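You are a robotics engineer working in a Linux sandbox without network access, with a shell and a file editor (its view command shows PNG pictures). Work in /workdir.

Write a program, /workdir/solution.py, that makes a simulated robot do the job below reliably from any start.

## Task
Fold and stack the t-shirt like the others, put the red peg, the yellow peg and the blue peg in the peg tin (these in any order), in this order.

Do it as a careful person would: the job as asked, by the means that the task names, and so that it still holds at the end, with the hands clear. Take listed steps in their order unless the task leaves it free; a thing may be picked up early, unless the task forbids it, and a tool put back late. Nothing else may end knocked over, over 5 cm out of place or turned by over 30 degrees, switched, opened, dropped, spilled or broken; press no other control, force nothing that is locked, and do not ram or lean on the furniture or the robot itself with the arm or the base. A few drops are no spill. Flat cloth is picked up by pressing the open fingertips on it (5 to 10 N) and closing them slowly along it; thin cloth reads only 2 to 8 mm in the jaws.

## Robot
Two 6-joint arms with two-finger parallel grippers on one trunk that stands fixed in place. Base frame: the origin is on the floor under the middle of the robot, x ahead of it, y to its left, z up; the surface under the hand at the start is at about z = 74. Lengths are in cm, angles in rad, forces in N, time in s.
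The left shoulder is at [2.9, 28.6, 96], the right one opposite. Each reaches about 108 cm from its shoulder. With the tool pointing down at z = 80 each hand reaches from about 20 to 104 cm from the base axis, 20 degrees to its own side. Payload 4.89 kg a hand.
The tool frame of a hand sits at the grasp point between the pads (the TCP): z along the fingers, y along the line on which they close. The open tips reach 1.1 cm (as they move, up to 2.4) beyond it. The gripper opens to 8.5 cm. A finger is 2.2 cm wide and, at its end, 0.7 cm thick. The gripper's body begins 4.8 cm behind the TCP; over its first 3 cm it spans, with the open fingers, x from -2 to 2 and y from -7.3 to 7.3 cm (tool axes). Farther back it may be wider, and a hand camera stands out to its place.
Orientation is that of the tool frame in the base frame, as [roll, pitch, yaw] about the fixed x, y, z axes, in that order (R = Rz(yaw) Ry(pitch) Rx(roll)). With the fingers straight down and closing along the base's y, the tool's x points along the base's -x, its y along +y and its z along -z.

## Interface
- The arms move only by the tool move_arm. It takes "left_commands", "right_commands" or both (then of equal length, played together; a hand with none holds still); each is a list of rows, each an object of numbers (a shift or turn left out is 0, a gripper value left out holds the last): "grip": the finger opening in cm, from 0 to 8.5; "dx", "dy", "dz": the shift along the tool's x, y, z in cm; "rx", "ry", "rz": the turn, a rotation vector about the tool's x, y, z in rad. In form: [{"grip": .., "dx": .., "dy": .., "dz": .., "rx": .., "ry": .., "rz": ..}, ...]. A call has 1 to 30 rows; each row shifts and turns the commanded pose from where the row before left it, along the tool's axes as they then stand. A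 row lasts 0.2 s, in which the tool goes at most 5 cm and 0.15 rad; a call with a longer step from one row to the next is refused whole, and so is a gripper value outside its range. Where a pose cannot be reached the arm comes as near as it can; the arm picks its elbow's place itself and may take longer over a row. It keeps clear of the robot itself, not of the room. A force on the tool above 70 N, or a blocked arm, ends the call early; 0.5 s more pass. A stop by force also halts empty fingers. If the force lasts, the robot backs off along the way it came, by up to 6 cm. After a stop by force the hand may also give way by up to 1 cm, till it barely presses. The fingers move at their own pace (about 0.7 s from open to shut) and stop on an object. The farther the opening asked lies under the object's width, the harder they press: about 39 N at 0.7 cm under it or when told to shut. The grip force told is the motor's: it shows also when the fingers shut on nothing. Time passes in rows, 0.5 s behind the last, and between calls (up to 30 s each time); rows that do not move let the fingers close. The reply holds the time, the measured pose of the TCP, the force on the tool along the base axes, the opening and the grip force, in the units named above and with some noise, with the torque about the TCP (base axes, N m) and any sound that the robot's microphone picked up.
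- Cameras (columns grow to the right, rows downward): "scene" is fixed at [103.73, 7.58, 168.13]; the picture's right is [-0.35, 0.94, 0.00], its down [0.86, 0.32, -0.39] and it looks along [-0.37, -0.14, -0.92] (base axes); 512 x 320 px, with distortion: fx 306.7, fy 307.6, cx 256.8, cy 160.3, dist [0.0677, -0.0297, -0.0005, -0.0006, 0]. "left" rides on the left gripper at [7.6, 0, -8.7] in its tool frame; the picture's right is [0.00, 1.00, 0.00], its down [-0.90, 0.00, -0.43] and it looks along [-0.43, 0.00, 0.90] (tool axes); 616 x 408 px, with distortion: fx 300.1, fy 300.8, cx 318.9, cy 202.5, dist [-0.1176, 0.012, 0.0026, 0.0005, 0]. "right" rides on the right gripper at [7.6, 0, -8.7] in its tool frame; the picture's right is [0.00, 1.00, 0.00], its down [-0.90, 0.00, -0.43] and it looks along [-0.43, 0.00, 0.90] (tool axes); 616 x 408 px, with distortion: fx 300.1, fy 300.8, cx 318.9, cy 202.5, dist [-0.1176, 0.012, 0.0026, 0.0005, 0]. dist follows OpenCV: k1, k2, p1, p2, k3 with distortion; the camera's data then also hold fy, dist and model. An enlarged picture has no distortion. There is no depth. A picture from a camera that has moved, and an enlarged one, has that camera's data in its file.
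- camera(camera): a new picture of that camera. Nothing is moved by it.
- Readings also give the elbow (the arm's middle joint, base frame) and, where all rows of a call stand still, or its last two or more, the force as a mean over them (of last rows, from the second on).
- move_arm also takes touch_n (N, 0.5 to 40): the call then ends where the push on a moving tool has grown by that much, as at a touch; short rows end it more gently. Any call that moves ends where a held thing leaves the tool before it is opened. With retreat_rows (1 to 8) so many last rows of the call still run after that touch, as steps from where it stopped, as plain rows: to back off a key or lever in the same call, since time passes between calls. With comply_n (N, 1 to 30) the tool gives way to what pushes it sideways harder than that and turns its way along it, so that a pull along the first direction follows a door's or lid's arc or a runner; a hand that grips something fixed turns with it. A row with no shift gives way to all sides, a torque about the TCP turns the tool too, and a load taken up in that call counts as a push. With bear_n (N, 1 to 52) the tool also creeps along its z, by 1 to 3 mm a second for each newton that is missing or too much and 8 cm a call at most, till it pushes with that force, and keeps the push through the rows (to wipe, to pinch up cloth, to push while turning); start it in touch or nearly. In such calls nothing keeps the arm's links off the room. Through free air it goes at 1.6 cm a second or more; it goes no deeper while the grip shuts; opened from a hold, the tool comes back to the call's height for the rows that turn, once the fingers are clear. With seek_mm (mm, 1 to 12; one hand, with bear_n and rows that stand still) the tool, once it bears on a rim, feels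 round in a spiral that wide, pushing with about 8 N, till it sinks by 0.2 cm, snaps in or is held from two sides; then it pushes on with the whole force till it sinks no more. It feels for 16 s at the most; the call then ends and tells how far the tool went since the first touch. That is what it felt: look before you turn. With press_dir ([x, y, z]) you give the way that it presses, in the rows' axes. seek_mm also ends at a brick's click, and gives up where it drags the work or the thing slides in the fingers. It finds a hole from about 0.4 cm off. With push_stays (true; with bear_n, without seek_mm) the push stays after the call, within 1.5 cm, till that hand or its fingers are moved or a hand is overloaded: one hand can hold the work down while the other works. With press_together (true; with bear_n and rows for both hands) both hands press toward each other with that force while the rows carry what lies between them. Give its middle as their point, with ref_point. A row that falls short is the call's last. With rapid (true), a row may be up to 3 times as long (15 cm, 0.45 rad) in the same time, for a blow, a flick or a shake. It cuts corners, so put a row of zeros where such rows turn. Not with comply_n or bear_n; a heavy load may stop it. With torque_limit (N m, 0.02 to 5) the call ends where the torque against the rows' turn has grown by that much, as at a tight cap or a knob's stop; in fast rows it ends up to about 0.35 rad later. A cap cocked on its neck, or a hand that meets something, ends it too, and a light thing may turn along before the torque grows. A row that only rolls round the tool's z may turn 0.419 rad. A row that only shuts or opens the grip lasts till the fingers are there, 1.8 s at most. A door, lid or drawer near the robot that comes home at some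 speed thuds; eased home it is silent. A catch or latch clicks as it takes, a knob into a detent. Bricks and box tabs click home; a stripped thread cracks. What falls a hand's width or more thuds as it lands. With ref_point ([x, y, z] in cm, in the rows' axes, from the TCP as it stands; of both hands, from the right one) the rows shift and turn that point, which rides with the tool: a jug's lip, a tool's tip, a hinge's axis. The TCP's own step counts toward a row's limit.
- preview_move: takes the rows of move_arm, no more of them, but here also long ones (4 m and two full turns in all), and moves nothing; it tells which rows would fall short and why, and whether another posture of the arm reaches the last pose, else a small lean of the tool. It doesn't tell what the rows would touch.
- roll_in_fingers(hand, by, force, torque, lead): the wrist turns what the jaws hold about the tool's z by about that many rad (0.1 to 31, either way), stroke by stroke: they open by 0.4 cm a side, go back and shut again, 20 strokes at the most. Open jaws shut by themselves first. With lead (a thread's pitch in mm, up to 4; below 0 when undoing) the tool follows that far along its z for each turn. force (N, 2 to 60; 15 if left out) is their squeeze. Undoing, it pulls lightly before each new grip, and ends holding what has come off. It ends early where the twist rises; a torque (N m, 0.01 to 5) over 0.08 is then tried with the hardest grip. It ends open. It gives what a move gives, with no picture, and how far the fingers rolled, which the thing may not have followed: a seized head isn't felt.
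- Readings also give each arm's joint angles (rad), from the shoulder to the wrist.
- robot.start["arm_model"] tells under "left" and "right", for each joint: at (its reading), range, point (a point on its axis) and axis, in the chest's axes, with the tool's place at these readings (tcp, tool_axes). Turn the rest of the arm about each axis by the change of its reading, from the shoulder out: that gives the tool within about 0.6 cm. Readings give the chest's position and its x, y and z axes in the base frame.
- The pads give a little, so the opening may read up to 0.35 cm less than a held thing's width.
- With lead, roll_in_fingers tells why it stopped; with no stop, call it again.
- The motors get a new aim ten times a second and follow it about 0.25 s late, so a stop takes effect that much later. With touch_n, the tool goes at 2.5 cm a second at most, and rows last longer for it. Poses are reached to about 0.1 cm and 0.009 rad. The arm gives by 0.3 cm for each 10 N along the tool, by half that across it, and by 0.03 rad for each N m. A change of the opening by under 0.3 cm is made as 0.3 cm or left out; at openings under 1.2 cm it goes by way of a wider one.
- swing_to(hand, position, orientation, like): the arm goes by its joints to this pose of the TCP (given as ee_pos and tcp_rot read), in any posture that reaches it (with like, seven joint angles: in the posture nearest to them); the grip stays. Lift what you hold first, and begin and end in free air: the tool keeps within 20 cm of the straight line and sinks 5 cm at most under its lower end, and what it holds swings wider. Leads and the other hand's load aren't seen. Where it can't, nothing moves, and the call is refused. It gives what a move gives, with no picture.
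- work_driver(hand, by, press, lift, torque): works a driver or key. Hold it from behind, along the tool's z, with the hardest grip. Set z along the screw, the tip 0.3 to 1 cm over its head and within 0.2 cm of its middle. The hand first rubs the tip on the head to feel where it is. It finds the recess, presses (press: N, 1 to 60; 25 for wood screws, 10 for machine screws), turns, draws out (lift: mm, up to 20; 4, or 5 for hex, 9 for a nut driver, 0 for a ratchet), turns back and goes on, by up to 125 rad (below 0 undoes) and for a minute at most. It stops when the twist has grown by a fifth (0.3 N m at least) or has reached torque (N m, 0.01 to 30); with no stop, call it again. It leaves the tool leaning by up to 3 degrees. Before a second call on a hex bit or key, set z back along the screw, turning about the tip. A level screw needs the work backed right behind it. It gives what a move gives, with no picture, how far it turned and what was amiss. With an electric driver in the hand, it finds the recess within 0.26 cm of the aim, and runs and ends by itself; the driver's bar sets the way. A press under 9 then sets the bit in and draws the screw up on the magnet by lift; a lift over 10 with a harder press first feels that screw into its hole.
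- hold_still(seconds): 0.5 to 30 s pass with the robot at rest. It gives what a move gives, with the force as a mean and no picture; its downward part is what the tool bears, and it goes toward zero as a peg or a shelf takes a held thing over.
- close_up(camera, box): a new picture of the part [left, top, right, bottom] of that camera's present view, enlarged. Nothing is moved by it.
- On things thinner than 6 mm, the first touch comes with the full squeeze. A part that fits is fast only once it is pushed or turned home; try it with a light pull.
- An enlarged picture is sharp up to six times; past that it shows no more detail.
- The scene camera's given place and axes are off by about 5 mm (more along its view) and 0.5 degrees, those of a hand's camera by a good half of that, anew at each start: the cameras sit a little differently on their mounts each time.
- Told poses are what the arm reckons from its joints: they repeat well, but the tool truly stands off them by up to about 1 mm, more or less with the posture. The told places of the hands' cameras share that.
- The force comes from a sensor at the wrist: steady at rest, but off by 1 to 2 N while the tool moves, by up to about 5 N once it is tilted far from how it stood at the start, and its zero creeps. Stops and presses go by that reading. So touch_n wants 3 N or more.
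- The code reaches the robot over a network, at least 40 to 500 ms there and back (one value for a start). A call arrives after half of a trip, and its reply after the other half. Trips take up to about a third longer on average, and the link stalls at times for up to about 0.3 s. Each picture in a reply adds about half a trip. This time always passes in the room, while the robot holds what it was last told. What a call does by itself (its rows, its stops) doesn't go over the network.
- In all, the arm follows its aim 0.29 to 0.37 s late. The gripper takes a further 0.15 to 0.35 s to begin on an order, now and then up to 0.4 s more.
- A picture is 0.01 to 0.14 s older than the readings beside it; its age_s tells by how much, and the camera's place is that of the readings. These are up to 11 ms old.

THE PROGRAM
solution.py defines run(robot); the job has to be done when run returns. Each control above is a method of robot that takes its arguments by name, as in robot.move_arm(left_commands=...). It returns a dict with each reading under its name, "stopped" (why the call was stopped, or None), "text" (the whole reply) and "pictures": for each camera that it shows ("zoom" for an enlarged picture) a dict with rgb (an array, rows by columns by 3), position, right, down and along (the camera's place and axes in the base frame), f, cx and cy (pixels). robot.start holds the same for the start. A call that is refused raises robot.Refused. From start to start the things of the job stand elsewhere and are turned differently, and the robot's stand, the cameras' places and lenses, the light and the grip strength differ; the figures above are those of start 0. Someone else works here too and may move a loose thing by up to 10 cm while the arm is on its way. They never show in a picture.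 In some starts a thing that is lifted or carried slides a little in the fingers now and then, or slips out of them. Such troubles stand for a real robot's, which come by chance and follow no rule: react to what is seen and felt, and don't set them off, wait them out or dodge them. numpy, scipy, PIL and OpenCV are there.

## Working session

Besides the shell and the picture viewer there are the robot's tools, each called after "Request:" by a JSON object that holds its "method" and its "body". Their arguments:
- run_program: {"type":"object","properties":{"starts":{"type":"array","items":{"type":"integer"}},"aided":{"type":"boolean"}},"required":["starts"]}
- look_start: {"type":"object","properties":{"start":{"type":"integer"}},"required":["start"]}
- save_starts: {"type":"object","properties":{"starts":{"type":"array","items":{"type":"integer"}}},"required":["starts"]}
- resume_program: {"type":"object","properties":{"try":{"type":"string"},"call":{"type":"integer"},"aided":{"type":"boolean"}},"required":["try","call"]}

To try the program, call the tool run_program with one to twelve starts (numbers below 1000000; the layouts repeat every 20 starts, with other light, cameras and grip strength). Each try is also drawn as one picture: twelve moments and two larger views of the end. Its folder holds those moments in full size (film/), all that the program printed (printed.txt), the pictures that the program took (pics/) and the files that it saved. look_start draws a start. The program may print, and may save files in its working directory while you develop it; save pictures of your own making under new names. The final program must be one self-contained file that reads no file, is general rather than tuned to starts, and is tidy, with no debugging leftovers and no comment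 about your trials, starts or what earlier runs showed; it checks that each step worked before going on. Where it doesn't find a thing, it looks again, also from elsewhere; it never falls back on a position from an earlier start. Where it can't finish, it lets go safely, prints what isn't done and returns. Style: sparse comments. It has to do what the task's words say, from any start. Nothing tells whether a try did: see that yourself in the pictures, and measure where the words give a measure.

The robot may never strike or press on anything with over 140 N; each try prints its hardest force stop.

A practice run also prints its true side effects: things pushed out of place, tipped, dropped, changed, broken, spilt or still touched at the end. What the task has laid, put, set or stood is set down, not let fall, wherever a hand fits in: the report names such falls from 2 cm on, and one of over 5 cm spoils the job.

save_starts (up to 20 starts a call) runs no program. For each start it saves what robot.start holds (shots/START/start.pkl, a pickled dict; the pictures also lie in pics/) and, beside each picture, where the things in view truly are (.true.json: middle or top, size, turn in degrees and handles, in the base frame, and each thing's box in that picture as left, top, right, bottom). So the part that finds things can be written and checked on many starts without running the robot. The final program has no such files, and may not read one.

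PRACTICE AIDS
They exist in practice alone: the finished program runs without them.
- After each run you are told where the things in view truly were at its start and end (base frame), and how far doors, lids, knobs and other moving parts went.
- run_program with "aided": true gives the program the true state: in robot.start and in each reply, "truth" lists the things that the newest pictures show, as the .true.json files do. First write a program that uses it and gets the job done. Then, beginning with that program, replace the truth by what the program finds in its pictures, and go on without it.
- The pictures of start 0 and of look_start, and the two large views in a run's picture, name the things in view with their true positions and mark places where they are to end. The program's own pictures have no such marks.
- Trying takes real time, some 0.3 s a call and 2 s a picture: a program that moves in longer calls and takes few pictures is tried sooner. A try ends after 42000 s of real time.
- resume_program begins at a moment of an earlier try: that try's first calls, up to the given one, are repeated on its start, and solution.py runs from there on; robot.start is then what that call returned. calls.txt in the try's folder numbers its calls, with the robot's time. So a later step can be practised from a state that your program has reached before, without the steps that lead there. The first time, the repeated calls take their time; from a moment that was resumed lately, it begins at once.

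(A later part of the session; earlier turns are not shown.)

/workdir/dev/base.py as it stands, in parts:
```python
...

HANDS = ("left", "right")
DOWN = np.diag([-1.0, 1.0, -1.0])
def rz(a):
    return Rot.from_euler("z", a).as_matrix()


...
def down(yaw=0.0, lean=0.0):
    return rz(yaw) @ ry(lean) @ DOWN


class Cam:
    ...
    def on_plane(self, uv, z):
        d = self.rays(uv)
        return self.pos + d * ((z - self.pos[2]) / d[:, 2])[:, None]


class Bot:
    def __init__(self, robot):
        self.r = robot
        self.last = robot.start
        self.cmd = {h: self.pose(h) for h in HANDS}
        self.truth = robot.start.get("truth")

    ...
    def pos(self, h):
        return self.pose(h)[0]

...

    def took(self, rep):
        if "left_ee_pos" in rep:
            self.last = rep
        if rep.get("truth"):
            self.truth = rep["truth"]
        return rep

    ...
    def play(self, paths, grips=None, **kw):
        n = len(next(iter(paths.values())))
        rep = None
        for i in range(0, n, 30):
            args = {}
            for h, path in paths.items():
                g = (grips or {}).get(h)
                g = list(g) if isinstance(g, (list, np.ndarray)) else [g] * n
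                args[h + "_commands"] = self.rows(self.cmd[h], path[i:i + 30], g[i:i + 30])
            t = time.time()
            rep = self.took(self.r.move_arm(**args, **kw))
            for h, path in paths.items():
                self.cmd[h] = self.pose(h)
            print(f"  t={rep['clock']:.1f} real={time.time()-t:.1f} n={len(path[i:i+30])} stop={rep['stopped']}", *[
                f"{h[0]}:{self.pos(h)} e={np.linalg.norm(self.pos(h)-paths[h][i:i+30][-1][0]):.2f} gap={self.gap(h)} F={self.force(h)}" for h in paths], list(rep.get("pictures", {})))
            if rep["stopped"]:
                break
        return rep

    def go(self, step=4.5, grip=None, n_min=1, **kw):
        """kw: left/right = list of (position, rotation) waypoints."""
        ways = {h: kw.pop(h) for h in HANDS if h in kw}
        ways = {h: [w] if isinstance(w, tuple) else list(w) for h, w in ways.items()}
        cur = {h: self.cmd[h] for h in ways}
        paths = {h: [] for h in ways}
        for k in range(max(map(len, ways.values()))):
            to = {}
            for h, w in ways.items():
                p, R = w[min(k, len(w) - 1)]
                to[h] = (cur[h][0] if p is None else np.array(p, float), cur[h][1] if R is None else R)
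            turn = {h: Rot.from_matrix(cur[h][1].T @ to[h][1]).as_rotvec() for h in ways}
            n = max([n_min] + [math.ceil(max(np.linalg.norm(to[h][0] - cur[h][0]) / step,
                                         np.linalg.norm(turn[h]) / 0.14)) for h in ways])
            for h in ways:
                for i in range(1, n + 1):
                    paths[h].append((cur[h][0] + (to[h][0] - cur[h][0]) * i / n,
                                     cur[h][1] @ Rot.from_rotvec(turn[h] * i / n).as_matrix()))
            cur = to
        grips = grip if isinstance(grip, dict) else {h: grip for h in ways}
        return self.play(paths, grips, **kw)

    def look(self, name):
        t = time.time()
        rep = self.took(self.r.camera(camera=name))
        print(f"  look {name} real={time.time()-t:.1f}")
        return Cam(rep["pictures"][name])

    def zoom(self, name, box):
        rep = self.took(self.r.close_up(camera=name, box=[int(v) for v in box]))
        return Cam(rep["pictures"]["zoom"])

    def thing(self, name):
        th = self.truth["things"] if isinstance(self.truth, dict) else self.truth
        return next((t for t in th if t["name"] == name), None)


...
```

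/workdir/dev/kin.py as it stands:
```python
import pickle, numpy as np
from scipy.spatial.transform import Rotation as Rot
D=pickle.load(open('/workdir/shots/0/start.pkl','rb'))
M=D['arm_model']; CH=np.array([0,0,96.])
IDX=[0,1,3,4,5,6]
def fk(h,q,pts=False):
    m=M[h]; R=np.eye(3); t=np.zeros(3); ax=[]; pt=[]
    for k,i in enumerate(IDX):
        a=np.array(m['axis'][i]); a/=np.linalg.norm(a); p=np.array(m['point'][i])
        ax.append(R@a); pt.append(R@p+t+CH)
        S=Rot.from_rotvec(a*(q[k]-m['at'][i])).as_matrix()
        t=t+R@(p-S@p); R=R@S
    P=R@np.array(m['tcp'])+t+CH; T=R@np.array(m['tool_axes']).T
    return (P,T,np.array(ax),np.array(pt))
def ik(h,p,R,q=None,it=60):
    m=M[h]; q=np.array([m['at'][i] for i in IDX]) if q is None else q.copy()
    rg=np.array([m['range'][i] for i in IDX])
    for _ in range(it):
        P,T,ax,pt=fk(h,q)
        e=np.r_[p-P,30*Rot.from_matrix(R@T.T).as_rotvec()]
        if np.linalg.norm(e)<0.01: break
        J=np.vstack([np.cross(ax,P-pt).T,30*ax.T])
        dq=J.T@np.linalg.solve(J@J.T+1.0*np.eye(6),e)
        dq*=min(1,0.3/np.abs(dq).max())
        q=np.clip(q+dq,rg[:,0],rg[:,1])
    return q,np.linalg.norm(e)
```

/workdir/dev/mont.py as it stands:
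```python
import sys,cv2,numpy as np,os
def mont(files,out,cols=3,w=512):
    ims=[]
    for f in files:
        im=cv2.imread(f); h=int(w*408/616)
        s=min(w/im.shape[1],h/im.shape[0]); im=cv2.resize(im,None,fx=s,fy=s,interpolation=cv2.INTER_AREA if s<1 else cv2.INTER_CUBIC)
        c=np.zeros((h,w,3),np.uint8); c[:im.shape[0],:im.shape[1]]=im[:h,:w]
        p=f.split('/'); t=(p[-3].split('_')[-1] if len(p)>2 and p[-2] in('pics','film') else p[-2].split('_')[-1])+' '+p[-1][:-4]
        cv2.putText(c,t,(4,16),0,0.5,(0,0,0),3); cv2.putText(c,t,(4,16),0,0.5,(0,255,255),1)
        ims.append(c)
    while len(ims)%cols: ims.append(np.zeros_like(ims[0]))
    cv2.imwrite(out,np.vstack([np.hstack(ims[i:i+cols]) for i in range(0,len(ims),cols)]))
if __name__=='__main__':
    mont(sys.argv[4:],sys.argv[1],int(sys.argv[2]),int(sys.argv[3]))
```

View /workdir/v/a.png

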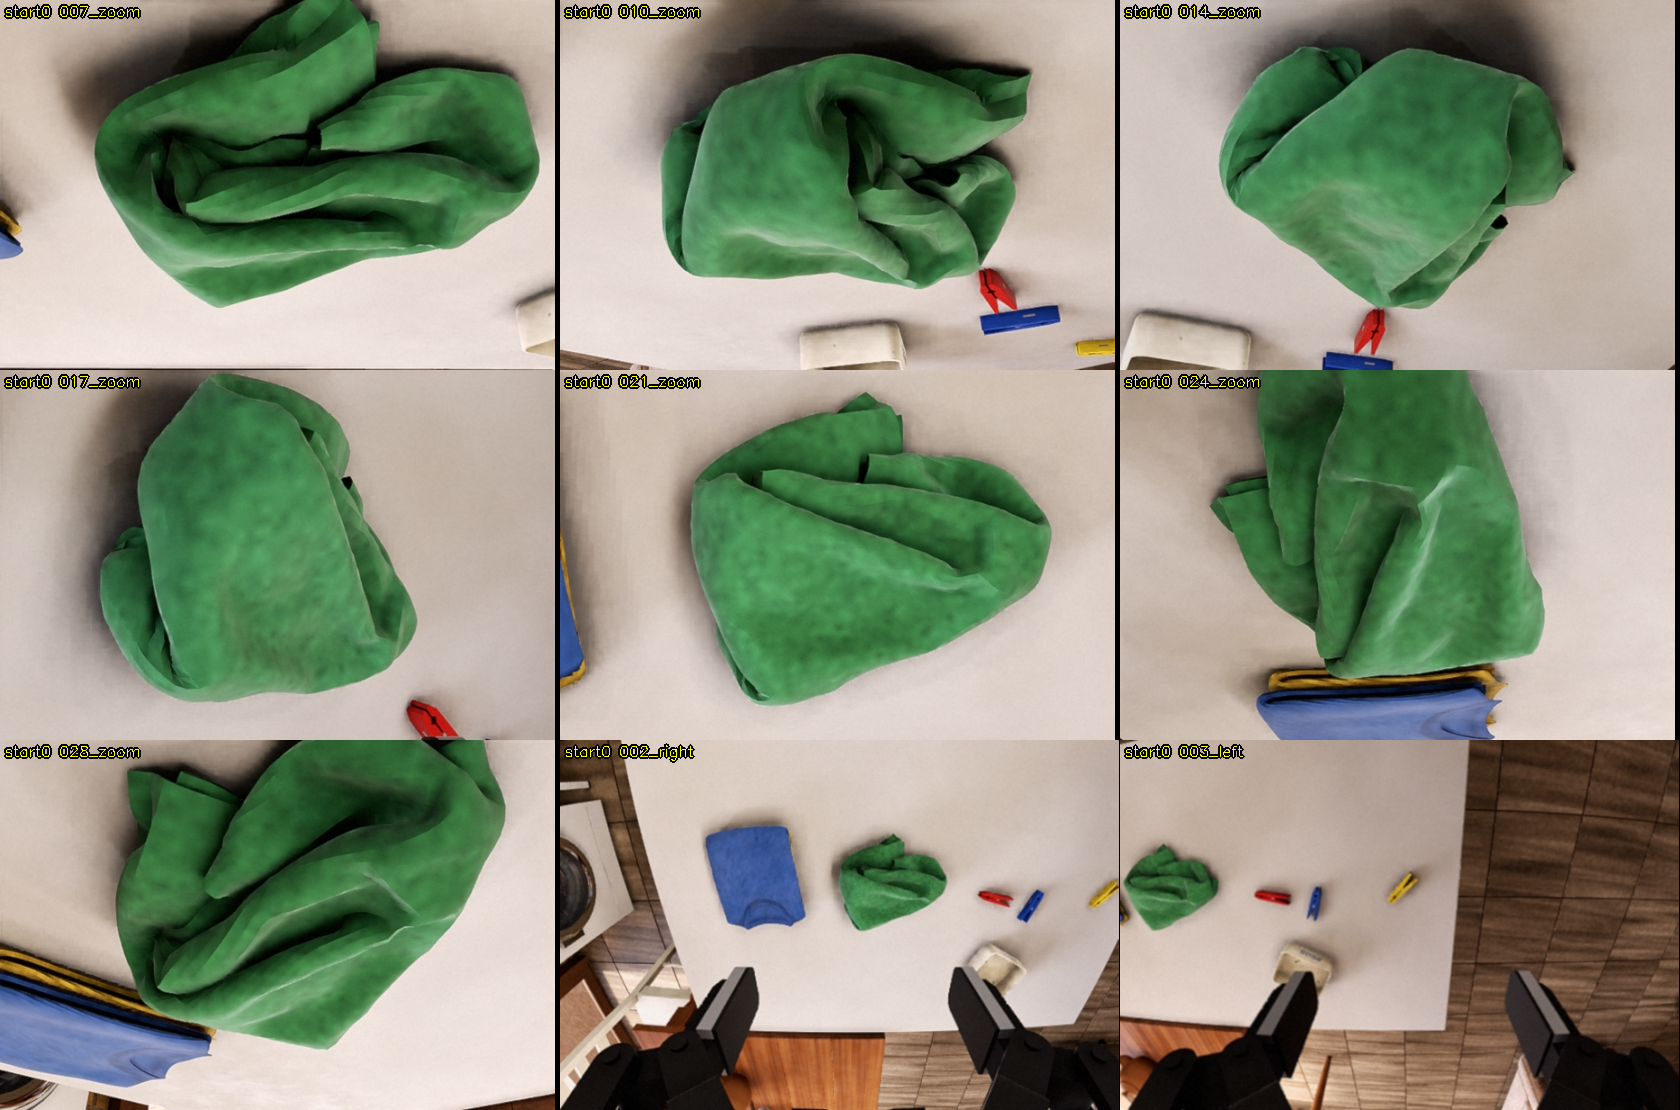

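```bash
cd /workdir; python3 - <<'EOF'
import re
s=open('dev/base.py').read()
s=s.replace('''HANDS = (''','''LOG = open("log.txt", "w", buffering=1)
np.set_printoptions(precision=1, suppress=True, linewidth=200)


def log(*a):
    print(*a, file=LOG)


HANDS = (''',1)
s=s.replace('print(f"  t=','log(f"  #{self.n} t=').replace('print(f"  look {name} real={time.time()-t:.1f}")','log(f"  #{self.n} look {name}", self.shirt())')
s=s.replace('self.last = robot.start\n','self.last = robot.start\n        self.n = 0\n')
s=s.replace('''    def took(self, rep):
''','''    def shirt(self):
        t = self.thing("green t-shirt") if self.truth else None
        return t and (t["own_corners"], t["neck"], t["lies_open"])

    def took(self, rep):
        self.n += 1
''')
s=s.replace("np.linalg.norm(turn[h]) / 0.14))","np.linalg.norm(turn[h]) / (0.42 if kw.get('rapid') else 0.14)))")
s=s.replace(', list(rep.get("pictures", {})))',')')
open('dev/base.py','w').write(s)
EOF
cat > dev/e3.py <<'EOF'

TABLE = 74.0
SIDE = {"left": 1, "right": -1}
OTHER = {"left": "right", "right": "left"}


def green(rgb):
    f = cv2.GaussianBlur(rgb, (3, 3), 0).astype(np.float32)
    r, g, bl = f[..., 0], f[..., 1], f[..., 2]
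    return (g > 1.25 * r + 2) & (g > 1.2 * bl + 2)


def biggest(m):
    n, lab, st, _ = cv2.connectedComponentsWithStats(m.astype(np.uint8))
    return lab == 1 + np.argmax(st[1:, 4]) if n > 1 else m


def tip_reach(gap):
    return 1.1 + 1.3 * math.sqrt(max(0.0, 1 - (gap / 8.5) ** 2)) ** 1.6


def lowest_ray(cam, axis):
    v, u = np.nonzero(biggest(green(cam.rgb)))
    d = cam.rays(np.c_[u, v])
    n = np.r_[axis[:2] - cam.pos[:2], 0]
    P = cam.pos + d * (n @ n / (d @ n))[:, None]
    low = P[P[:, 2] < np.percentile(P[:, 2], 0.05) + 2.5]
    d = low.mean(0) - cam.pos
    return cam.pos, d / np.linalg.norm(d)


def meet(rays):
    A = sum(np.eye(3) - np.outer(d, d) for p, d in rays)
    return np.linalg.solve(A, sum((np.eye(3) - np.outer(d, d)) @ p for p, d in rays))


def pinch(b, h, xy, yaw, top=TABLE, gap=4.0, mode="bear", force=7, pre=()):
    R = down(yaw)
    z = top + tip_reach(gap)
    b.go(**{h: list(pre) + [(np.r_[xy, z + 10], R)]}, grip=gap, rapid=True, step=10)
    if mode == "bear":
        b.go(**{h: (np.r_[xy, z + 0.6], R)}, step=3.5)
        p = b.cmd[h]
        b.play({h: [p] * 10}, {h: [gap] * 4 + list(np.linspace(gap, 0, 5)[1:]) + [0] * 2}, bear_n=force)
    else:
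        gs = list(np.linspace(gap, 0, 5)[1:]) + [0] * 3
        zs = [z + 6, z + 2.5, z + 0.6, z, z] + [top + tip_reach(g) for g in gs]
        b.play({h: [(np.r_[xy, v], R) for v in zs]}, {h: [gap] * 5 + gs})


def hang_pose(h, z=138):
    return np.array([62, 4 * SIDE[h], z]), down(-0.55 * SIDE[h], -0.75)


def grab_lowest(b, h):
    o, s = OTHER[h], SIDE[h]
    axis = b.pos(o)
    rays = []
    for yaw, z in ((-1.35 * s, 104), (-0.75 * s, 102)):
        d = np.array([math.cos(yaw), math.sin(yaw), 0])
        b.go(**{h: (np.r_[axis[:2], z] - 24 * d, down(yaw, -1.1))}, grip=8.5, rapid=True, step=10)
        rays.append(lowest_ray(b.look(h), axis))
    b.look("scene")
    P = meet(rays)
    P[2] = max(P[2] + 1.0, 80)
    log("lowest", P)
    R = down(-0.85 * s, -1.1)
    b.go(**{h: [(P - 12 * R[:, 2], R), (P + 0.3 * R[:, 2], R)]})
    b.look(h)
    p = b.cmd[h]
    b.play({h: [(p[0] + [0, 0, 0.02 * i], p[1]) for i in range(1, 6)]}, {h: 0})
    return np.linalg.norm(b.pos(h) - b.pos(o))


def lay(b, span, x0=92, x1=52, y=-8, z0=118):
    def at(x, z, lean):
        return {h: (np.array([x, y + SIDE[h] * span / 2, z]), down(0, lean)) for h in HANDS}
    w = [at(x0, z0, -0.9), at(x1, 78, 0)]
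    b.go(**{h: [a[h] for a in w] for h in HANDS})


def top_view(b, h):
    b.go(**{h: ([62, -8 + 4 * SIDE[h], 124], down(0, -0.05))}, grip=8.5, rapid=True, step=10)
    cam = b.look(h)
    b.zoom(h, [108, 0, 528, 280])
    b.look("scene")
    v, u = np.nonzero(biggest(green(cam.rgb)))
    return cam.on_plane(np.c_[u, v], TABLE + 0.5)[:, :2]


def run(robot):
    b = Bot(robot)
    th = b.thing("green t-shirt")
    c = np.array(th["centre"])
    d = np.array(th["neck"]) - c
    a = math.atan2(d[1], d[0]) - math.atan2(6.8, 2.6)
    var = int(np.argmin(np.linalg.norm(np.array([[72.2, -33], [78.3, -19.5], [90.2, -12.9], [82.3, -10.5], [80.6, -27.8], [87.6, -17.6]]) - c[:2], axis=1)))
    loc, yaw, top, gap, mode = [((63.6, -31.0), 0, 74.3, 4.5, "bear"),
                                ((70.0, -35.0), 1.4, 79.8, 3.0, "pos"),
                                ((63.6, -31.0), 0, 74.1, 4.5, "pos"),
                                ((67.4, -29.5), 1.3, 75.6, 3.0, "pos"),
                                ((63.8, -31.5), 1.2, 74.3, 4.0, "bear"),
                                ((72.5, -22.5), 1.3, 75.5, 4.0, "pos")][var]
    xy = c[:2] + rz(a)[:2, :2] @ (np.array(loc) - [72.2, -33])
    log("variant", var, xy, a)
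    b.go(left=([52, 30, 108], down(-0.5, -0.5)), rapid=True, step=10)
    pinch(b, "right", xy, yaw + a, top, gap, mode)
    b.look("right")
    b.go(right=[(np.r_[xy, 100], None), hang_pose("right", 132)])
    grab_lowest(b, "left")
    b.go(left=[([60, 12, 112], down(-0.55, -0.6)), hang_pose("left", 130)], right=[([60, -22, 130], down(0.3, -0.3)), ([58, -30, 128], down(0.3, -0.2))])
    b.look("scene")
    b.go(left=hang_pose("left", 141), right=([58, -42, 125], down(0.3, -0.2)), grip={"right": 8.5})
    span = grab_lowest(b, "right")
    log("span", span)
    b.go(right=[([62, -25, 100], down(0.6, -0.6)), ([66, -8 - span / 2, 122], down(0, -0.3))], left=[([62, 10, 135], down(-0.3, -0.6)), ([66, -8 + span / 2, 122], down(0, -0.3))])
    b.look("scene")
    b.look("left")
    lay(b, span, 86, 50, z0=116)
    b.look("scene")
    oc = np.array(b.shirt()[0])
    keep = min(HANDS, key=lambda h: np.linalg.norm(oc[2:] - b.pos(h), axis=1).min())
    h = OTHER[keep]
    b.go(**{h: (b.pos(h) + [0, 0, 0.1], None)}, grip=5, n_min=3)
    b.go(**{h: (b.pos(h) + [0, 0, 10], None)})
    pts = top_view(b, h)
    far = pts[pts[:, 0] > pts[:, 0].max() - 1].mean(0) - [2.2, 0]
    log("far", far, "keep", keep)
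    pinch(b, h, far, 0, 74.3, 4.0, "bear")
    b.look(h)
    b.go(**{h: [(b.pos(h) + [0, 0, 20], None), ([66, -8 + SIDE[h] * 20, 124], down(0, -0.4))], keep: [(b.pos(keep) + [5, 0, 20], None), ([66, -8 + SIDE[keep] * 20, 124], down(0, -0.4))]})
    b.look("scene")
    b.go(**{k: ([66, -8 + SIDE[k] * 32, 124], None) for k in HANDS}, touch_n=4)
    b.look("scene")
    span = np.linalg.norm(b.pos("left") - b.pos("right")) - 1
    log("span", span)
    lay(b, span, 88, 48, z0=120)
    b.go(**{k: (b.pos(k) + [0, 0, 0.1], None) for k in HANDS}, grip=5, n_min=3)
    b.go(**{k: (b.pos(k) + [0, 4 * SIDE[k], 15], None) for k in HANDS})
    top_view(b, "right")
    b.go(right=([62, -20, 124], None), n_min=10)
    b.go(right=([62, -30, 124], None), n_min=10)
EOF
cat > dev/mock.py <<'EOF'
import sys,pickle,json,copy,os,numpy as np,cv2
sys.path.insert(0,'/workdir/dev')
from kin import ik,fk,IDX
from scipy.spatial.transform import Rotation as Rot
class Refused(Exception): pass
class Mock:
    Refused=Refused
    def __init__(s,n):
        s.start=pickle.load(open(f'/workdir/shots/{n}/start.pkl','rb'))
        s.start['truth']=json.load(open(f'/workdir/shots/{n}/pics/000_scene.true.json'))['things']
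        s.p={h:np.array(s.start[h+'_ee_pos']) for h in('left','right')}
        s.R={h:Rot.from_euler('xyz',s.start[h+'_tcp_rot']).as_matrix() for h in s.p}
        s.q={h:ik(h,s.p[h],s.R[h])[0] for h in s.p}; s.g={h:8.5 for h in s.p}; s.t=0; s.n=0
    def rep(s):
        s.n+=1
        d={'clock':s.t,'stopped':None,'text':'','truth':s.start['truth']}
        for h in s.p:
            d[h+'_ee_pos']=list(s.p[h]); d[h+'_tcp_rot']=list(Rot.from_matrix(s.R[h]).as_euler('xyz')); d[h+'_finger_gap']=s.g[h]; d[h+'_ft_force']=[0,0,0]
        return d
    def move_arm(s,**k):
        m=3 if k.get('rapid') else 1; n=0
        for h in s.p:
            rows=k.get(h+'_commands') or []; n=max(n,len(rows)); assert len(rows)<=30; worst=0; dq=0
            for r in rows:
                d=np.array([r.get(a,0) for a in('dx','dy','dz')]); w=np.array([r.get(a,0) for a in('rx','ry','rz')])
                assert np.linalg.norm(d)<=5*m and np.linalg.norm(w)<=.15*m,(d,w)
                s.p[h]=s.p[h]+s.R[h]@d; s.R[h]=s.R[h]@Rot.from_rotvec(w).as_matrix(); s.g[h]=r.get('grip',s.g[h])
                q,e=ik(h,s.p[h],s.R[h],s.q[h]); dq=max(dq,np.abs(q-s.q[h]).max()); s.q[h]=q; worst=max(worst,e)
            if rows and (worst>.2 or dq>.55 or abs(np.sin(s.q[h][4]))<.3 or s.q[h][2]>2.5): print('call',s.n+1,h,'err %.1f dq %.2f'%(worst,dq),s.p[h],np.round(s.q[h],2))
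        s.t+=.2*n+.7
        return s.rep()
    def camera(s,camera):
        d=s.rep(); p=copy.deepcopy(s.start['pictures'][camera])
        if camera!='scene':
            R=s.R[camera]; p['position']=s.p[camera]+R@[7.6,0,-8.7]; p['right']=R@[0,1,0]; p['down']=R@[-.903,0,-.43]; p['along']=R@[-.43,0,.903]
            im=np.full_like(p['rgb'],200); o='left' if camera=='right' else 'right'
            a,e=(s.p[o],s.p[o]-[0,0,52]) if s.p[o][2]>125 else (np.array([55,0,74]),np.array([85,-5,74]))
            for u in np.linspace(0,1,60):
                v=a+(e-a)*u-p['position']; z=v@p['along']
                if z>1: cv2.circle(im,(int(319+300*(v@p['right'])/z),int(202+300*(v@p['down'])/z)),12,(40,140,60),-1)
            p['rgb']=im
        d['pictures']={camera:p}; return d
    def close_up(s,camera,box):
        d=s.camera(camera); d['pictures']={'zoom':d['pictures'][camera]}; return d
if __name__=='__main__':
    os.chdir('/tmp'); sys.path.insert(0,'/workdir'); import solution
    for n in sys.argv[1:]:
        m=Mock(int(n)); solution.run(m); print('start',n,'t',m.t)
EOF
cat dev/base.py dev/e3.py > solution.py; python3 dev/mock.py 0 3 5; grep -v "#" /tmp/log.txt
```

```text
call 9 left err 0.0 dq 0.91 [ 44.4  12.4 102. ] [ 0.1 -0.   2.6  3.6  1.  -0.3]
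call 20 right err 0.0 dq 0.91 [ 44.4 -12.4 102. ] [ 0.1 -0.   2.6  3.6  1.  -0.3]
call 37 left err 5.9 dq 0.41 [84.8 -5.1 86.5] [0.4 1.4 0.  1.4 1.6 0.4]
call 41 left err 25.4 dq 0.44 [ 66.  12. 124.] [0.3 0.2 1.2 1.8 1.7 0.3]
start 0 t 64.1
call 8 left err 0.0 dq 0.91 [ 44.4  12.4 102. ] [ 0.1 -0.   2.6  3.6  1.  -0.3]
call 19 right err 0.0 dq 0.91 [ 44.4 -12.4 102. ] [ 0.1 -0.   2.6  3.6  1.  -0.3]
call 36 left err 5.9 dq 0.41 [84.8 -5.1 86.5] [0.4 1.4 0.  1.4 1.6 0.4]
call 40 left err 25.4 dq 0.44 [ 66.  12. 124.] [0.3 0.2 1.2 1.8 1.7 0.3]
start 3 t 63.2
call 2 right err 0.0 dq 0.57 [88.1 -7.1 87.7] [ 0.2  1.2  0.4  1.6  1.6 -1. ]
call 5 right err 14.8 dq 0.33 [ 62.  -4. 132.] [ 0.3  0.1  1.4  2.2  1.4 -0.1]
call 8 left err 0.0 dq 0.91 [ 44.4  12.4 102. ] [ 0.1 -0.   2.6  3.6  1.  -0.3]
call 19 right err 0.0 dq 0.91 [ 44.4 -12.4 102. ] [ 0.1 -0.   2.6  3.6  1.  -0.3]
call 36 left err 5.9 dq 0.41 [84.8 -5.1 86.5] [0.4 1.4 0.  1.4 1.6 0.4]
call 40 left err 25.4 dq 0.44 [ 66.  12. 124.] [0.3 0.2 1.2 1.8 1.7 0.3]
start 5 t 63.2
variant 0 [ 63.6 -31. ] 8.881784197001252e-16
lowest [61.8 -3.8 80.1]
lowest [62.   4.  89.8]
span 51.2727076663241
far [84.8 -5.1] keep right
span 63.000000000000014
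variant 2 [ 81.4 -12.7] 0.21149392072969486
lowest [62. -4. 80.]
lowest [62.1  4.  89.8]
span 51.273444602989834
far [84.8 -5.1] keep right
span 63.000000000000014
variant 5 [88.1 -7.1] -0.017875615748834894
lowest [61.9 -4.  80. ]
lowest [62.1  4.  89.8]
span 51.273444602989635
far [84.8 -5.1] keep right
span 63.000000000000014
```

```bash
cd /workdir; python3 - <<'EOF'
s=open('dev/e3.py').read()
s=s.replace('''def green(rgb):''','''def stretch(h, p, R):
    w = np.asarray(p) - 24.2 * R[:, 2] - [6, 42 * SIDE[h], 96]
    r = math.sqrt(max(w[0] ** 2 + w[1] ** 2 - 13.4 ** 2, 1))
    a = math.atan2(w[1], w[0]) + SIDE[h] * math.atan2(13.4, r)
    u, n = np.array([math.cos(a), math.sin(a), 0]), np.array([-math.sin(a), math.cos(a), 0])
    k = np.cross(R[:, 2], n)
    k /= np.linalg.norm(k)
    return math.hypot(r - 10 * k @ u, w[2] - 10 * k[2])


def leaned(h, p, yaw, least=0.0):
    for lean in np.arange(least, 1.3, 0.05):
        if stretch(h, p, down(yaw, -lean)) < 79:
            break
    return np.array(p, float), down(yaw, -lean)


def green(rgb):''')
s=s.replace('''    R = down(yaw)
    z = top + tip_reach(gap)
''','''    R = leaned(h, np.r_[xy, top + 12], yaw)[1]
    cz = -R[2, 2]
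    top = top + 1.1 * math.sqrt(1 - min(cz, 1) ** 2)
    z = top + tip_reach(gap) * cz
    xy = np.array(xy) - 1.2 * R[:2, 2]
''').replace("[top + tip_reach(g) for g in gs]","[top + tip_reach(g) * cz for g in gs]")
s=s.replace("np.array([62, 4 * SIDE[h], z]), down(-0.55 * SIDE[h], -0.75)","leaned(h, [66, 4 * SIDE[h], z], -0.55 * SIDE[h], 0.6)")
s=s.replace("((-1.35 * s, 104), (-0.75 * s, 102))","((-1.4 * s, 104), (-0.9 * s, 102))").replace("- 24 * d","- 21 * d")
s=s.replace("(np.r_[xy, 100], None)","leaned('right', np.r_[xy, 100], 0.3)")
s=s.replace("pinch(b, h, far, 0,","pinch(b, h, far, -0.4 * SIDE[h],").replace("(b.pos(h) + [0, 0, 20], None), ([66","leaned(h, b.pos(h) + [-3, 0, 20], -0.3 * SIDE[h]), ([66")
s=s.replace("y=-8","y=-5").replace("-8 + ","-5 + ").replace("-8 - ","-5 - ")
open('dev/e3.py','w').write(s)
EOF
cat dev/base.py dev/e3.py > solution.py; python3 dev/mock.py 0 2 3 5 8 12
```

```text
call 9 left err 0.0 dq 0.75 [ 52.9  12.4 102. ] [-0.   0.1  2.4  3.4  0.8 -0.5]
call 20 right err 0.0 dq 0.75 [ 52.9 -12.4 102. ] [-0.   0.1  2.4  3.4  0.8 -0.5]
start 0 t 64.1
call 8 left err 0.0 dq 0.75 [ 52.9  12.4 102. ] [-0.   0.1  2.4  3.4  0.8 -0.5]
call 19 right err 0.0 dq 0.75 [ 52.9 -12.4 102. ] [-0.   0.1  2.4  3.4  0.8 -0.5]
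start 2 t 63.6
call 8 left err 0.0 dq 0.75 [ 52.9  12.4 102. ] [-0.   0.1  2.4  3.4  0.8 -0.5]
call 19 right err 0.0 dq 0.75 [ 52.9 -12.4 102. ] [-0.   0.1  2.4  3.4  0.8 -0.5]
start 3 t 63.2
call 8 left err 0.0 dq 0.75 [ 52.9  12.4 102. ] [-0.   0.1  2.4  3.4  0.8 -0.5]
call 19 right err 0.0 dq 0.75 [ 52.9 -12.4 102. ] [-0.   0.1  2.4  3.4  0.8 -0.5]
start 5 t 63.6
call 8 left err 0.0 dq 0.75 [ 52.9  12.4 102. ] [-0.   0.1  2.4  3.4  0.8 -0.5]
call 19 right err 0.0 dq 0.75 [ 52.9 -12.4 102. ] [-0.   0.1  2.4  3.4  0.8 -0.5]
start 8 t 63.0
call 9 left err 0.0 dq 0.75 [ 52.9  12.4 102. ] [-0.   0.1  2.4  3.4  0.8 -0.5]
call 20 right err 0.0 dq 0.75 [ 52.9 -12.4 102. ] [-0.   0.1  2.4  3.4  0.8 -0.5]
start 12 t 63.9
```

Request:
{"method": "run_program", "body": {"starts": [0,2,3,5,8,12], "aided": true}}

```text
start 0: the program ran to its end; ended at 78 s after 53 calls; force stops 0; side effects: none; picture: runs/005_start0/film.png
truly, at the start (base frame, cm): green t-shirt middle [72.2, -33.0, 77.0], its own corners (two of the hem, then the upper outer ends) [[68.6, -32.3, 74.1], [68.8, -26.4, 74.2], [67.4, -30.3, 76.3], [75.6, -32.5, 74.1]], the middle of its top edge [74.8, -26.2, 74.3], 21% lying open; red peg middle [75.1, -6.9, 74.8], turned 78.0 degrees; tin top [94.8, -2.8, 74.4], turned -119.0 degrees; yellow peg middle [73.4, 22.4, 74.8], turned 138.0 degrees; blue peg middle [76.9, 2.7, 74.8], turned -19.0 degrees
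truly, at the end (base frame, cm): green t-shirt middle [52.7, 4.4, 76.2], its own corners (two of the hem, then the upper outer ends) [[44.1, -0.2, 75.5], [57.4, -14.0, 74.5], [52.5, 17.9, 74.8], [49.8, 15.7, 76.0]], the middle of its top edge [50.0, 16.3, 74.2], 30% lying open; red peg middle [75.1, -6.9, 74.8], turned 78.0 degrees; tin top [94.8, -2.8, 74.4], turned -119.0 degrees; yellow peg middle [73.4, 22.4, 74.8], turned 138.0 degrees; blue peg middle [76.9, 2.7, 74.8], turned -19.0 degrees

start 2: the program ran to its end; ended at 101 s after 52 calls; force stops 0; side effects: none; picture: runs/005_start2/film.png
truly, at the start (base frame, cm): green t-shirt middle [78.3, -19.5, 77.0], its own corners (two of the hem, then the upper outer ends) [[74.7, -18.7, 74.1], [75.0, -12.8, 74.2], [73.6, -16.8, 76.3], [81.7, -19.1, 74.1]], the middle of its top edge [81.0, -12.8, 74.3], 21% lying open; red peg middle [71.5, 31.1, 74.8], turned 85.0 degrees; tin top [94.5, 14.5, 74.4], turned -126.0 degrees; yellow peg middle [67.8, 41.4, 74.8], turned 78.0 degrees; blue peg middle [77.5, 17.3, 74.8], turned 61.0 degrees
truly, at the end (base frame, cm): green t-shirt middle [54.8, -4.4, 74.8], its own corners (two of the hem, then the upper outer ends) [[72.3, 8.2, 74.2], [71.9, -20.8, 74.2], [49.3, -25.7, 74.2], [48.0, 17.0, 74.1]], the middle of its top edge [53.8, -1.3, 74.6], 64% lying open; red peg middle [71.5, 31.1, 74.8], turned 85.0 degrees; tin top [94.5, 14.5, 74.4], turned -126.0 degrees; yellow peg middle [67.8, 41.4, 74.8], turned 78.0 degrees; blue peg middle [77.5, 17.3, 74.8], turned 61.0 degrees

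start 3: the program ran to its end; ended at 101 s after 52 calls; force stops 0; side effects: wl tee on the floor; picture: runs/005_start3/film.png
truly, at the start (base frame, cm): green t-shirt middle [90.2, -12.9, 77.0], its own corners (two of the hem, then the upper outer ends) [[86.6, -13.0, 74.1], [85.5, -7.2, 74.2], [85.0, -11.3, 76.3], [93.5, -11.8, 74.1]], the middle of its top edge [91.3, -5.8, 74.3], 21% lying open; red peg middle [71.1, 34.0, 74.8], turned 71.0 degrees; tin top [82.3, 33.8, 74.4], turned -88.0 degrees; yellow peg middle [65.1, 13.7, 74.8], turned -141.0 degrees; blue peg middle [84.3, 10.2, 74.8], turned 168.0 degrees; peg tin middle [82.3, 33.8, 76.2], turned -88.0 degrees
truly, at the end (base frame, cm): green t-shirt middle [42.6, 20.5, 1.7], its own corners (two of the hem, then the upper outer ends) [[40.1, 8.3, 1.0], [39.2, 18.4, 0.1], [30.3, 24.5, 0.1], [53.2, 37.1, 1.2]], the middle of its top edge [45.7, 25.5, 1.5], 35% lying open; red peg middle [71.1, 34.0, 74.8], turned 71.0 degrees; tin top [82.3, 33.8, 74.4], turned -88.0 degrees; yellow peg middle [65.1, 13.8, 74.8], turned -142.0 degrees; blue peg middle [84.3, 10.2, 74.8], turned 168.0 degrees; peg tin middle [82.3, 33.8, 76.2], turned -88.0 degrees

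start 5: the program ran to its end; ended at 113 s after 52 calls; force stops 0; side effects: none; picture: runs/005_start5/film.png
truly, at the start (base frame, cm): green t-shirt middle [87.6, -17.6, 77.0], its own corners (two of the hem, then the upper outer ends) [[84.0, -16.8, 74.1], [84.3, -10.9, 74.2], [82.9, -14.8, 76.3], [91.0, -17.3, 74.1]], the middle of its top edge [90.3, -10.9, 74.3], 21% lying open; red peg middle [66.1, 23.8, 74.8], turned 55.0 degrees; tin top [83.6, 17.5, 74.4], turned -108.0 degrees; yellow peg middle [64.6, 3.9, 74.8], turned 43.0 degrees; blue peg middle [80.5, 0.1, 74.8], turned -133.0 degrees
truly, at the end (base frame, cm): green t-shirt middle [54.1, -14.1, 76.1], its own corners (two of the hem, then the upper outer ends) [[53.5, 7.5, 75.2], [67.7, -16.2, 74.8], [58.3, -23.6, 74.1], [45.3, -12.0, 75.3]], the middle of its top edge [52.3, -21.5, 74.4], 36% lying open; red peg middle [66.1, 23.8, 74.8], turned 55.0 degrees; tin top [83.6, 17.5, 74.4], turned -108.0 degrees; yellow peg middle [64.2, 4.2, 74.8], turned 48.0 degrees; blue peg middle [80.5, 0.1, 74.8], turned -133.0 degrees; peg tin middle [83.6, 17.5, 76.2], turned -108.0 degrees

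start 8: the program ran to its end; ended at 95 s after 52 calls; force stops 0; side effects: none; picture: runs/005_start8/film.png
truly, at the start (base frame, cm): green t-shirt middle [82.3, -10.5, 77.0], its own corners (two of the hem, then the upper outer ends) [[78.9, -9.1, 74.1], [80.2, -3.4, 74.2], [78.1, -7.0, 76.3], [85.7, -10.7, 74.1]], the middle of its top edge [86.1, -4.3, 74.3], 21% lying open; red peg middle [69.8, 29.8, 74.8], turned 1.0 degrees; tin top [92.7, 31.8, 74.4], turned -70.0 degrees; yellow peg middle [63.0, 17.6, 74.8], turned 104.0 degrees; blue peg middle [75.6, 20.2, 74.8], turned -18.0 degrees
truly, at the end (base frame, cm): green t-shirt middle [54.2, -1.4, 74.9], its own corners (two of the hem, then the upper outer ends) [[70.8, 14.5, 74.2], [70.2, -15.4, 74.2], [51.0, -22.5, 74.1], [48.6, 16.0, 75.3]], the middle of its top edge [56.0, -2.2, 74.6], 61% lying open; red peg middle [69.8, 29.8, 74.8], turned 1.0 degrees; tin top [92.7, 31.8, 74.4], turned -70.0 degrees; yellow peg middle [63.0, 17.6, 74.8], turned 104.0 degrees; blue peg middle [75.6, 20.2, 74.8], turned -18.0 degrees

start 12: the program ran to its end; ended at 92 s after 53 calls; force stops 0; side effects: wl tee on the floor; picture: runs/005_start12/film.png
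truly, at the start (base frame, cm): green t-shirt middle [80.6, -27.8, 77.0], its own corners (two of the hem, then the upper outer ends) [[77.4, -26.1, 74.1], [79.3, -20.5, 74.2], [76.8, -23.9, 76.3], [84.0, -28.4, 74.1]], the middle of its top edge [85.0, -22.1, 74.3], 21% lying open; red peg middle [85.0, 21.4, 74.8], turned 172.0 degrees; tin top [87.9, -2.3, 74.4], turned -108.0 degrees; yellow peg middle [82.9, 14.3, 74.8], turned 156.0 degrees; blue peg middle [69.7, 14.9, 74.8], turned -115.0 degrees; folded blue t-shirt middle [81.5, -62.3, 77.1], turned -90.0 degrees
truly, at the end (base frame, cm): green t-shirt middle [49.4, 2.0, 1.6], its own corners (two of the hem, then the upper outer ends) [[37.5, -0.6, 0.2], [40.4, -1.0, 2.5], [35.2, 4.6, 1.1], [54.4, 16.4, 0.1]], the middle of its top edge [45.5, 5.5, 2.7], 29% lying open; red peg middle [85.0, 21.4, 74.8], turned 172.0 degrees; tin top [87.9, -2.3, 74.4], turned -108.0 degrees; yellow peg middle [82.9, 14.3, 74.8], turned 156.0 degrees; blue peg middle [69.7, 14.9, 74.8], turned -115.0 degrees
```

```bash
cd /workdir; ls runs/005_start2 runs/005_start2/pics | tr '\n' ' '; cut -c1-230 runs/005_start2/log.txt
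```

```text
runs/005_start2: calls.txt film film.png log.txt pics printed.txt solution.py  runs/005_start2/pics: 000_left.json 000_left.png 000_right.json 000_right.png 000_scene.json 000_scene.png 005_right.json 005_right.png 009_left.json 009_left.png 011_left.json 011_left.png 012_scene.json 012_scene.png 014_left.json 014_left.png 018_scene.json 018_scene.png 021_right.json 021_right.png 024_right.json 024_right.png 025_scene.json 025_scene.png 027_right.json 027_right.png 031_scene.json 031_scene.png 032_left.json 032_left.png 034_scene.json 034_scene.png 039_right.json 039_right.png 040_zoom.json 040_zoom.png 041_scene.json 041_scene.png 046_right.json 046_right.png 048_scene.json 048_scene.png 050_scene.json 050_scene.png 056_right.json 056_right.png 057_zoom.json 057_zoom.png 058_scene.json 058_scene.png variant 1 [ 76.1 -21.5] -0.017875615748834894
  #1 t=1.2 real=2.2 n=2 stop=None l:[ 52.   30.1 107.9] e=0.15 gap=8.53 F=[-0.3  0.   0.7]
  #2 t=2.8 real=3.1 n=4 stop=None r:[ 76.1 -21.5  92.1] e=0.08 gap=2.96 F=[-0.6  0.1  0.3]
  #3 t=16.5 real=882.3 n=12 stop=None r:[ 76.1 -21.4  82.2] e=0.10 gap=0.36 F=[ 0.3 -0.2 -0.4]
  #4 look right ([[74.7, -18.7, 74.1], [75.0, -12.8, 74.2], [73.4, -16.6, 76.2], [81.7, -19.1, 74.1]], [80.9, -12.8, 74.3], 0.21)
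  #5 t=21.1 real=300.7 n=17 stop=None r:[ 65.9  -4.  132.1] e=0.15 gap=0.32 F=[-0.2  0.3 -3.7]
  #6 t=22.6 real=78.5 n=3 stop=None l:[ 62.2  16.6 104.2] e=0.26 gap=8.53 F=[0.6 2.2 3.3]
  #7 look left ([[63.2, -6.0, 105.4], [66.4, -3.8, 106.7], [73.9, 3.2, 109.8], [70.0, -5.3, 102.7]], [69.3, -0.4, 112.9], 0.15)
  #8 t=24.4 real=86.5 n=2 stop=None l:[ 52.8  12.5 102. ] e=0.05 gap=8.53 F=[0.  0.7 2.9]
  #9 look left ([[63.2, -6.2, 105.4], [66.5, -3.9, 106.7], [74.2, 3.0, 109.8], [70.2, -5.5, 102.7]], [69.5, -0.6, 112.9], 0.15)
  #10 look scene ([[63.3, -6.1, 105.4], [66.5, -4.0, 106.6], [74.3, 3.0, 109.8], [70.2, -5.6, 102.7]], [69.5, -0.6, 112.9], 0.15)
lowest [ 69.9  -6.3 105.3]
  #11 t=27.4 real=115.7 n=7 stop=None l:[ 70.   -6.5 105.2] e=0.10 gap=8.53 F=[-0.2  0.8  3.3]
  #12 look left ([[68.9, -10.0, 105.9], [68.9, -6.8, 107.1], [74.7, 2.8, 109.8], [73.0, -8.4, 103.4]], [70.1, -1.5, 112.8], 0.14)
  #13 t=31.5 real=212.3 n=5 stop=None l:[ 70.   -6.5 105.2] e=0.04 gap=0.24 F=[-0.8  0.8  3.3]
  #14 t=33.7 real=119.1 n=10 stop=stopped in row 8 (right hand): the held thing left the tool; the commanded pose is now the measured one l:[ 62.8   8.4 120.2] e=11.20 gap=0.24 F=[ 0.3 -0.2  0.5] r:[ 59.2 -25.7 129.1] e=4.60 gap=0
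  #15 look scene ([[63.5, 4.8, 86.8], [71.8, 1.0, 75.7], [70.9, -1.0, 81.2], [64.8, 7.7, 116.7]], [63.5, 7.0, 104.7], 0.14)
  #16 t=36.7 real=111.6 n=5 stop=None l:[ 66.    3.9 141. ] e=0.07 gap=0.24 F=[-0.3  0.4  0.9] r:[ 58. -42. 125.] e=0.05 gap=8.53 F=[ 0.5  0.5 -0.2]
  #17 t=38.4 real=59.4 n=4 stop=None r:[ 62.3 -16.6 104.1] e=0.22 gap=8.53 F=[-2.4 -1.7 -4.4]
  #18 look right ([[68.5, 4.9, 107.8], [69.0, 3.0, 94.4], [71.9, 1.9, 101.1], [67.9, 3.4, 137.5]], [66.2, 5.5, 126.2], 0.11)
  #19 t=41.0 real=87.7 n=2 stop=None r:[ 53.  -12.7 102. ] e=0.21 gap=8.53 F=[-1.9 -1.3 -4.8]
  #20 look right ([[68.5, 5.2, 107.9], [68.9, 3.7, 94.5], [71.8, 2.4, 101.1], [67.9, 3.4, 137.6]], [66.2, 5.6, 126.3], 0.11)
  #21 look scene ([[68.5, 5.2, 107.9], [69.0, 3.8, 94.5], [71.9, 2.4, 101.1], [67.9, 3.4, 137.6]], [66.2, 5.6, 126.3], 0.11)
lowest [68.9  4.4 97.1]
  #22 t=43.6 real=71.5 n=6 stop=None r:[69.   4.7 97. ] e=0.13 gap=8.53 F=[-1.9 -1.5 -4.5]
  #23 look right ([[69.5, 6.4, 108.1], [70.7, 5.2, 94.8], [73.0, 3.1, 101.3], [67.9, 3.4, 137.6]], [66.3, 5.8, 126.3], 0.1)
  #24 t=50.6 real=250.1 n=5 stop=None r:[69.   4.6 97.1] e=0.04 gap=0.24 F=[-2.  -1.6 -5.1]
span 43.98239079449866
  #25 t=53.9 real=128.0 n=12 stop=None l:[ 66.   17.  122.1] e=0.11 gap=0.24 F=[ 0.1 -0.8 -0.1] r:[ 66. -27. 122.] e=0.04 gap=0.24 F=[ 0.1  1.4 -1.7]
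  #26 look scene ([[65.9, -8.1, 97.3], [66.9, -26.7, 118.5], [68.8, -14.0, 94.6], [67.2, 17.4, 118.1]], [66.2, 8.2, 108.2], 0.2)
  #27 look left ([[66.3, -8.1, 97.2], [66.8, -26.7, 118.5], [69.4, -14.0, 94.6], [67.2, 17.4, 118.1]], [66.5, 8.2, 108.2], 0.19)
  #28 t=58.7 real=109.0 n=17 stop=None l:[49.8 17.1 78.1] e=0.23 gap=0.24 F=[0.3 0.3 0.3] r:[ 50.1 -26.9  77.9] e=0.12 gap=0.24 F=[ 0.3 -0.3  0. ]
  #29 look scene ([[71.7, -8.7, 74.2], [50.0, -26.2, 74.6], [76.6, -13.8, 74.1], [50.4, 17.8, 74.1]], [64.1, 9.3, 74.2], 0.49)
  #30 t=61.1 real=44.6 n=3 stop=None r:[ 50.1 -26.9  78.1] e=0.06 gap=5.0 F=[ 0.2  0.  -0.3]
  #31 t=62.6 real=23.9 n=3 stop=None r:[ 50.1 -26.9  88.1] e=0.01 gap=5.0 F=[ 0.3  0.1 -0.5]
  #32 t=64.5 real=32.3 n=5 stop=None r:[ 62.1  -8.9 123.9] e=0.15 gap=8.53 F=[ 0.5  0.3 -0.4]
  #33 look right ([[71.7, -8.7, 74.2], [50.4, -26.1, 74.2], [76.6, -13.8, 74.1], [50.5, 17.8, 74.1]], [64.1, 9.3, 74.2], 0.49)
  #35 look scene ([[71.7, -8.7, 74.2], [50.4, -26.1, 74.2], [76.6, -13.8, 74.1], [50.5, 17.8, 74.1]], [64.1, 9.3, 74.2], 0.49)
far [ 74.  -13.3] keep left
  #36 t=67.8 real=37.2 n=4 stop=None r:[ 74.2 -13.2  86.5] e=0.17 gap=4.0 F=[-0.1  0.6  0. ]
  #37 t=69.2 real=21.8 n=3 stop=None r:[ 74.1 -13.3  77. ] e=0.09 gap=4.0 F=[-0.4  0.2  0.1]
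  #38 t=77.8 real=195.8 n=10 stop=None r:[ 74.1 -13.3  76.7] e=0.38 gap=0.4 F=[0.6 0.1 7.2]
  #39 look right ([[71.8, -8.9, 74.2], [50.4, -26.2, 74.2], [76.1, -12.6, 74.1], [50.5, 17.8, 74.1]], [66.3, 8.4, 74.2], 0.5)
  #40 t=81.4 real=64.7 n=12 stop=None l:[ 66.  15. 124.] e=0.04 gap=0.24 F=[ 0.2 -1.1 -0.1] r:[ 66.2 -24.9 123.7] e=0.36 gap=0.4 F=[ 0.   1.  -1.5]
  #41 look scene ([[67.1, 8.5, 90.7], [66.3, -20.9, 90.5], [69.1, -25.0, 122.2], [67.8, 15.4, 120.2]], [70.8, -1.9, 118.0], 0.18)
  #42 t=83.6 real=36.1 n=3 stop=stopped in row 1 (right hand): the force on the tool changed by as much as was asked; the commanded pose now lies on the row's line, as far along as the tool got l:[ 66.   16.8 123.9] e=10.23 gap=0.
  #43 look scene ([[66.1, 8.1, 92.0], [65.1, -20.7, 91.6], [69.1, -26.7, 122.2], [67.9, 17.2, 120.1]], [71.0, -2.4, 120.7], 0.19)
span 42.48059797196907
  #44 t=88.4 real=80.6 n=18 stop=None l:[48.  16.1 78.1] e=0.19 gap=0.24 F=[ 0.3 -2.1  0.2] r:[ 47.9 -26.5  78. ] e=0.29 gap=0.4 F=[ 0.   3.  -0.1]
  #45 t=90.6 real=37.8 n=3 stop=None l:[48.  16.1 78.2] e=0.08 gap=5.04 F=[ 0.4 -0.1 -0.3] r:[ 47.9 -26.6  78.1] e=0.10 gap=5.04 F=[-0.3  0.7 -0.6]
  #46 t=92.2 real=22.4 n=4 stop=None l:[48.1 20.1 93.1] e=0.08 gap=5.04 F=[ 0.2  0.3 -0.5] r:[ 47.9 -30.6  93.1] e=0.06 gap=5.04 F=[-0.4  0.8 -0.4]
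  #47 t=94.2 real=4.4 n=5 stop=None r:[ 62.   -9.1 124. ] e=0.05 gap=8.53 F=[-0.3  0.  -0.8]
  #48 look right ([[72.3, 8.2, 74.2], [71.9, -20.8, 74.2], [49.3, -25.7, 74.2], [48.0, 17.0, 74.1]], [53.8, -1.3, 74.6], 0.64)
  #50 look scene ([[72.3, 8.2, 74.2], [71.9, -20.8, 74.2], [49.3, -25.7, 74.2], [48.0, 17.0, 74.1]], [53.8, -1.3, 74.6], 0.64)
  #51 t=98.0 real=6.6 n=10 stop=None r:[ 62.  -19.9 124. ] e=0.07 gap=8.53 F=[-0.4  0.2 -0.3]
  #52 t=100.9 real=6.2 n=10 stop=None r:[ 62.  -30.1 124. ] e=0.07 gap=8.53 F=[-0.2  0.6 -0.2]
```

```bash
cd /workdir; python3 dev/mont.py v/a.png 5 380 $(ls runs/005_start2/pics/*.png | tail -n +4)
```

```text
(no output)
```

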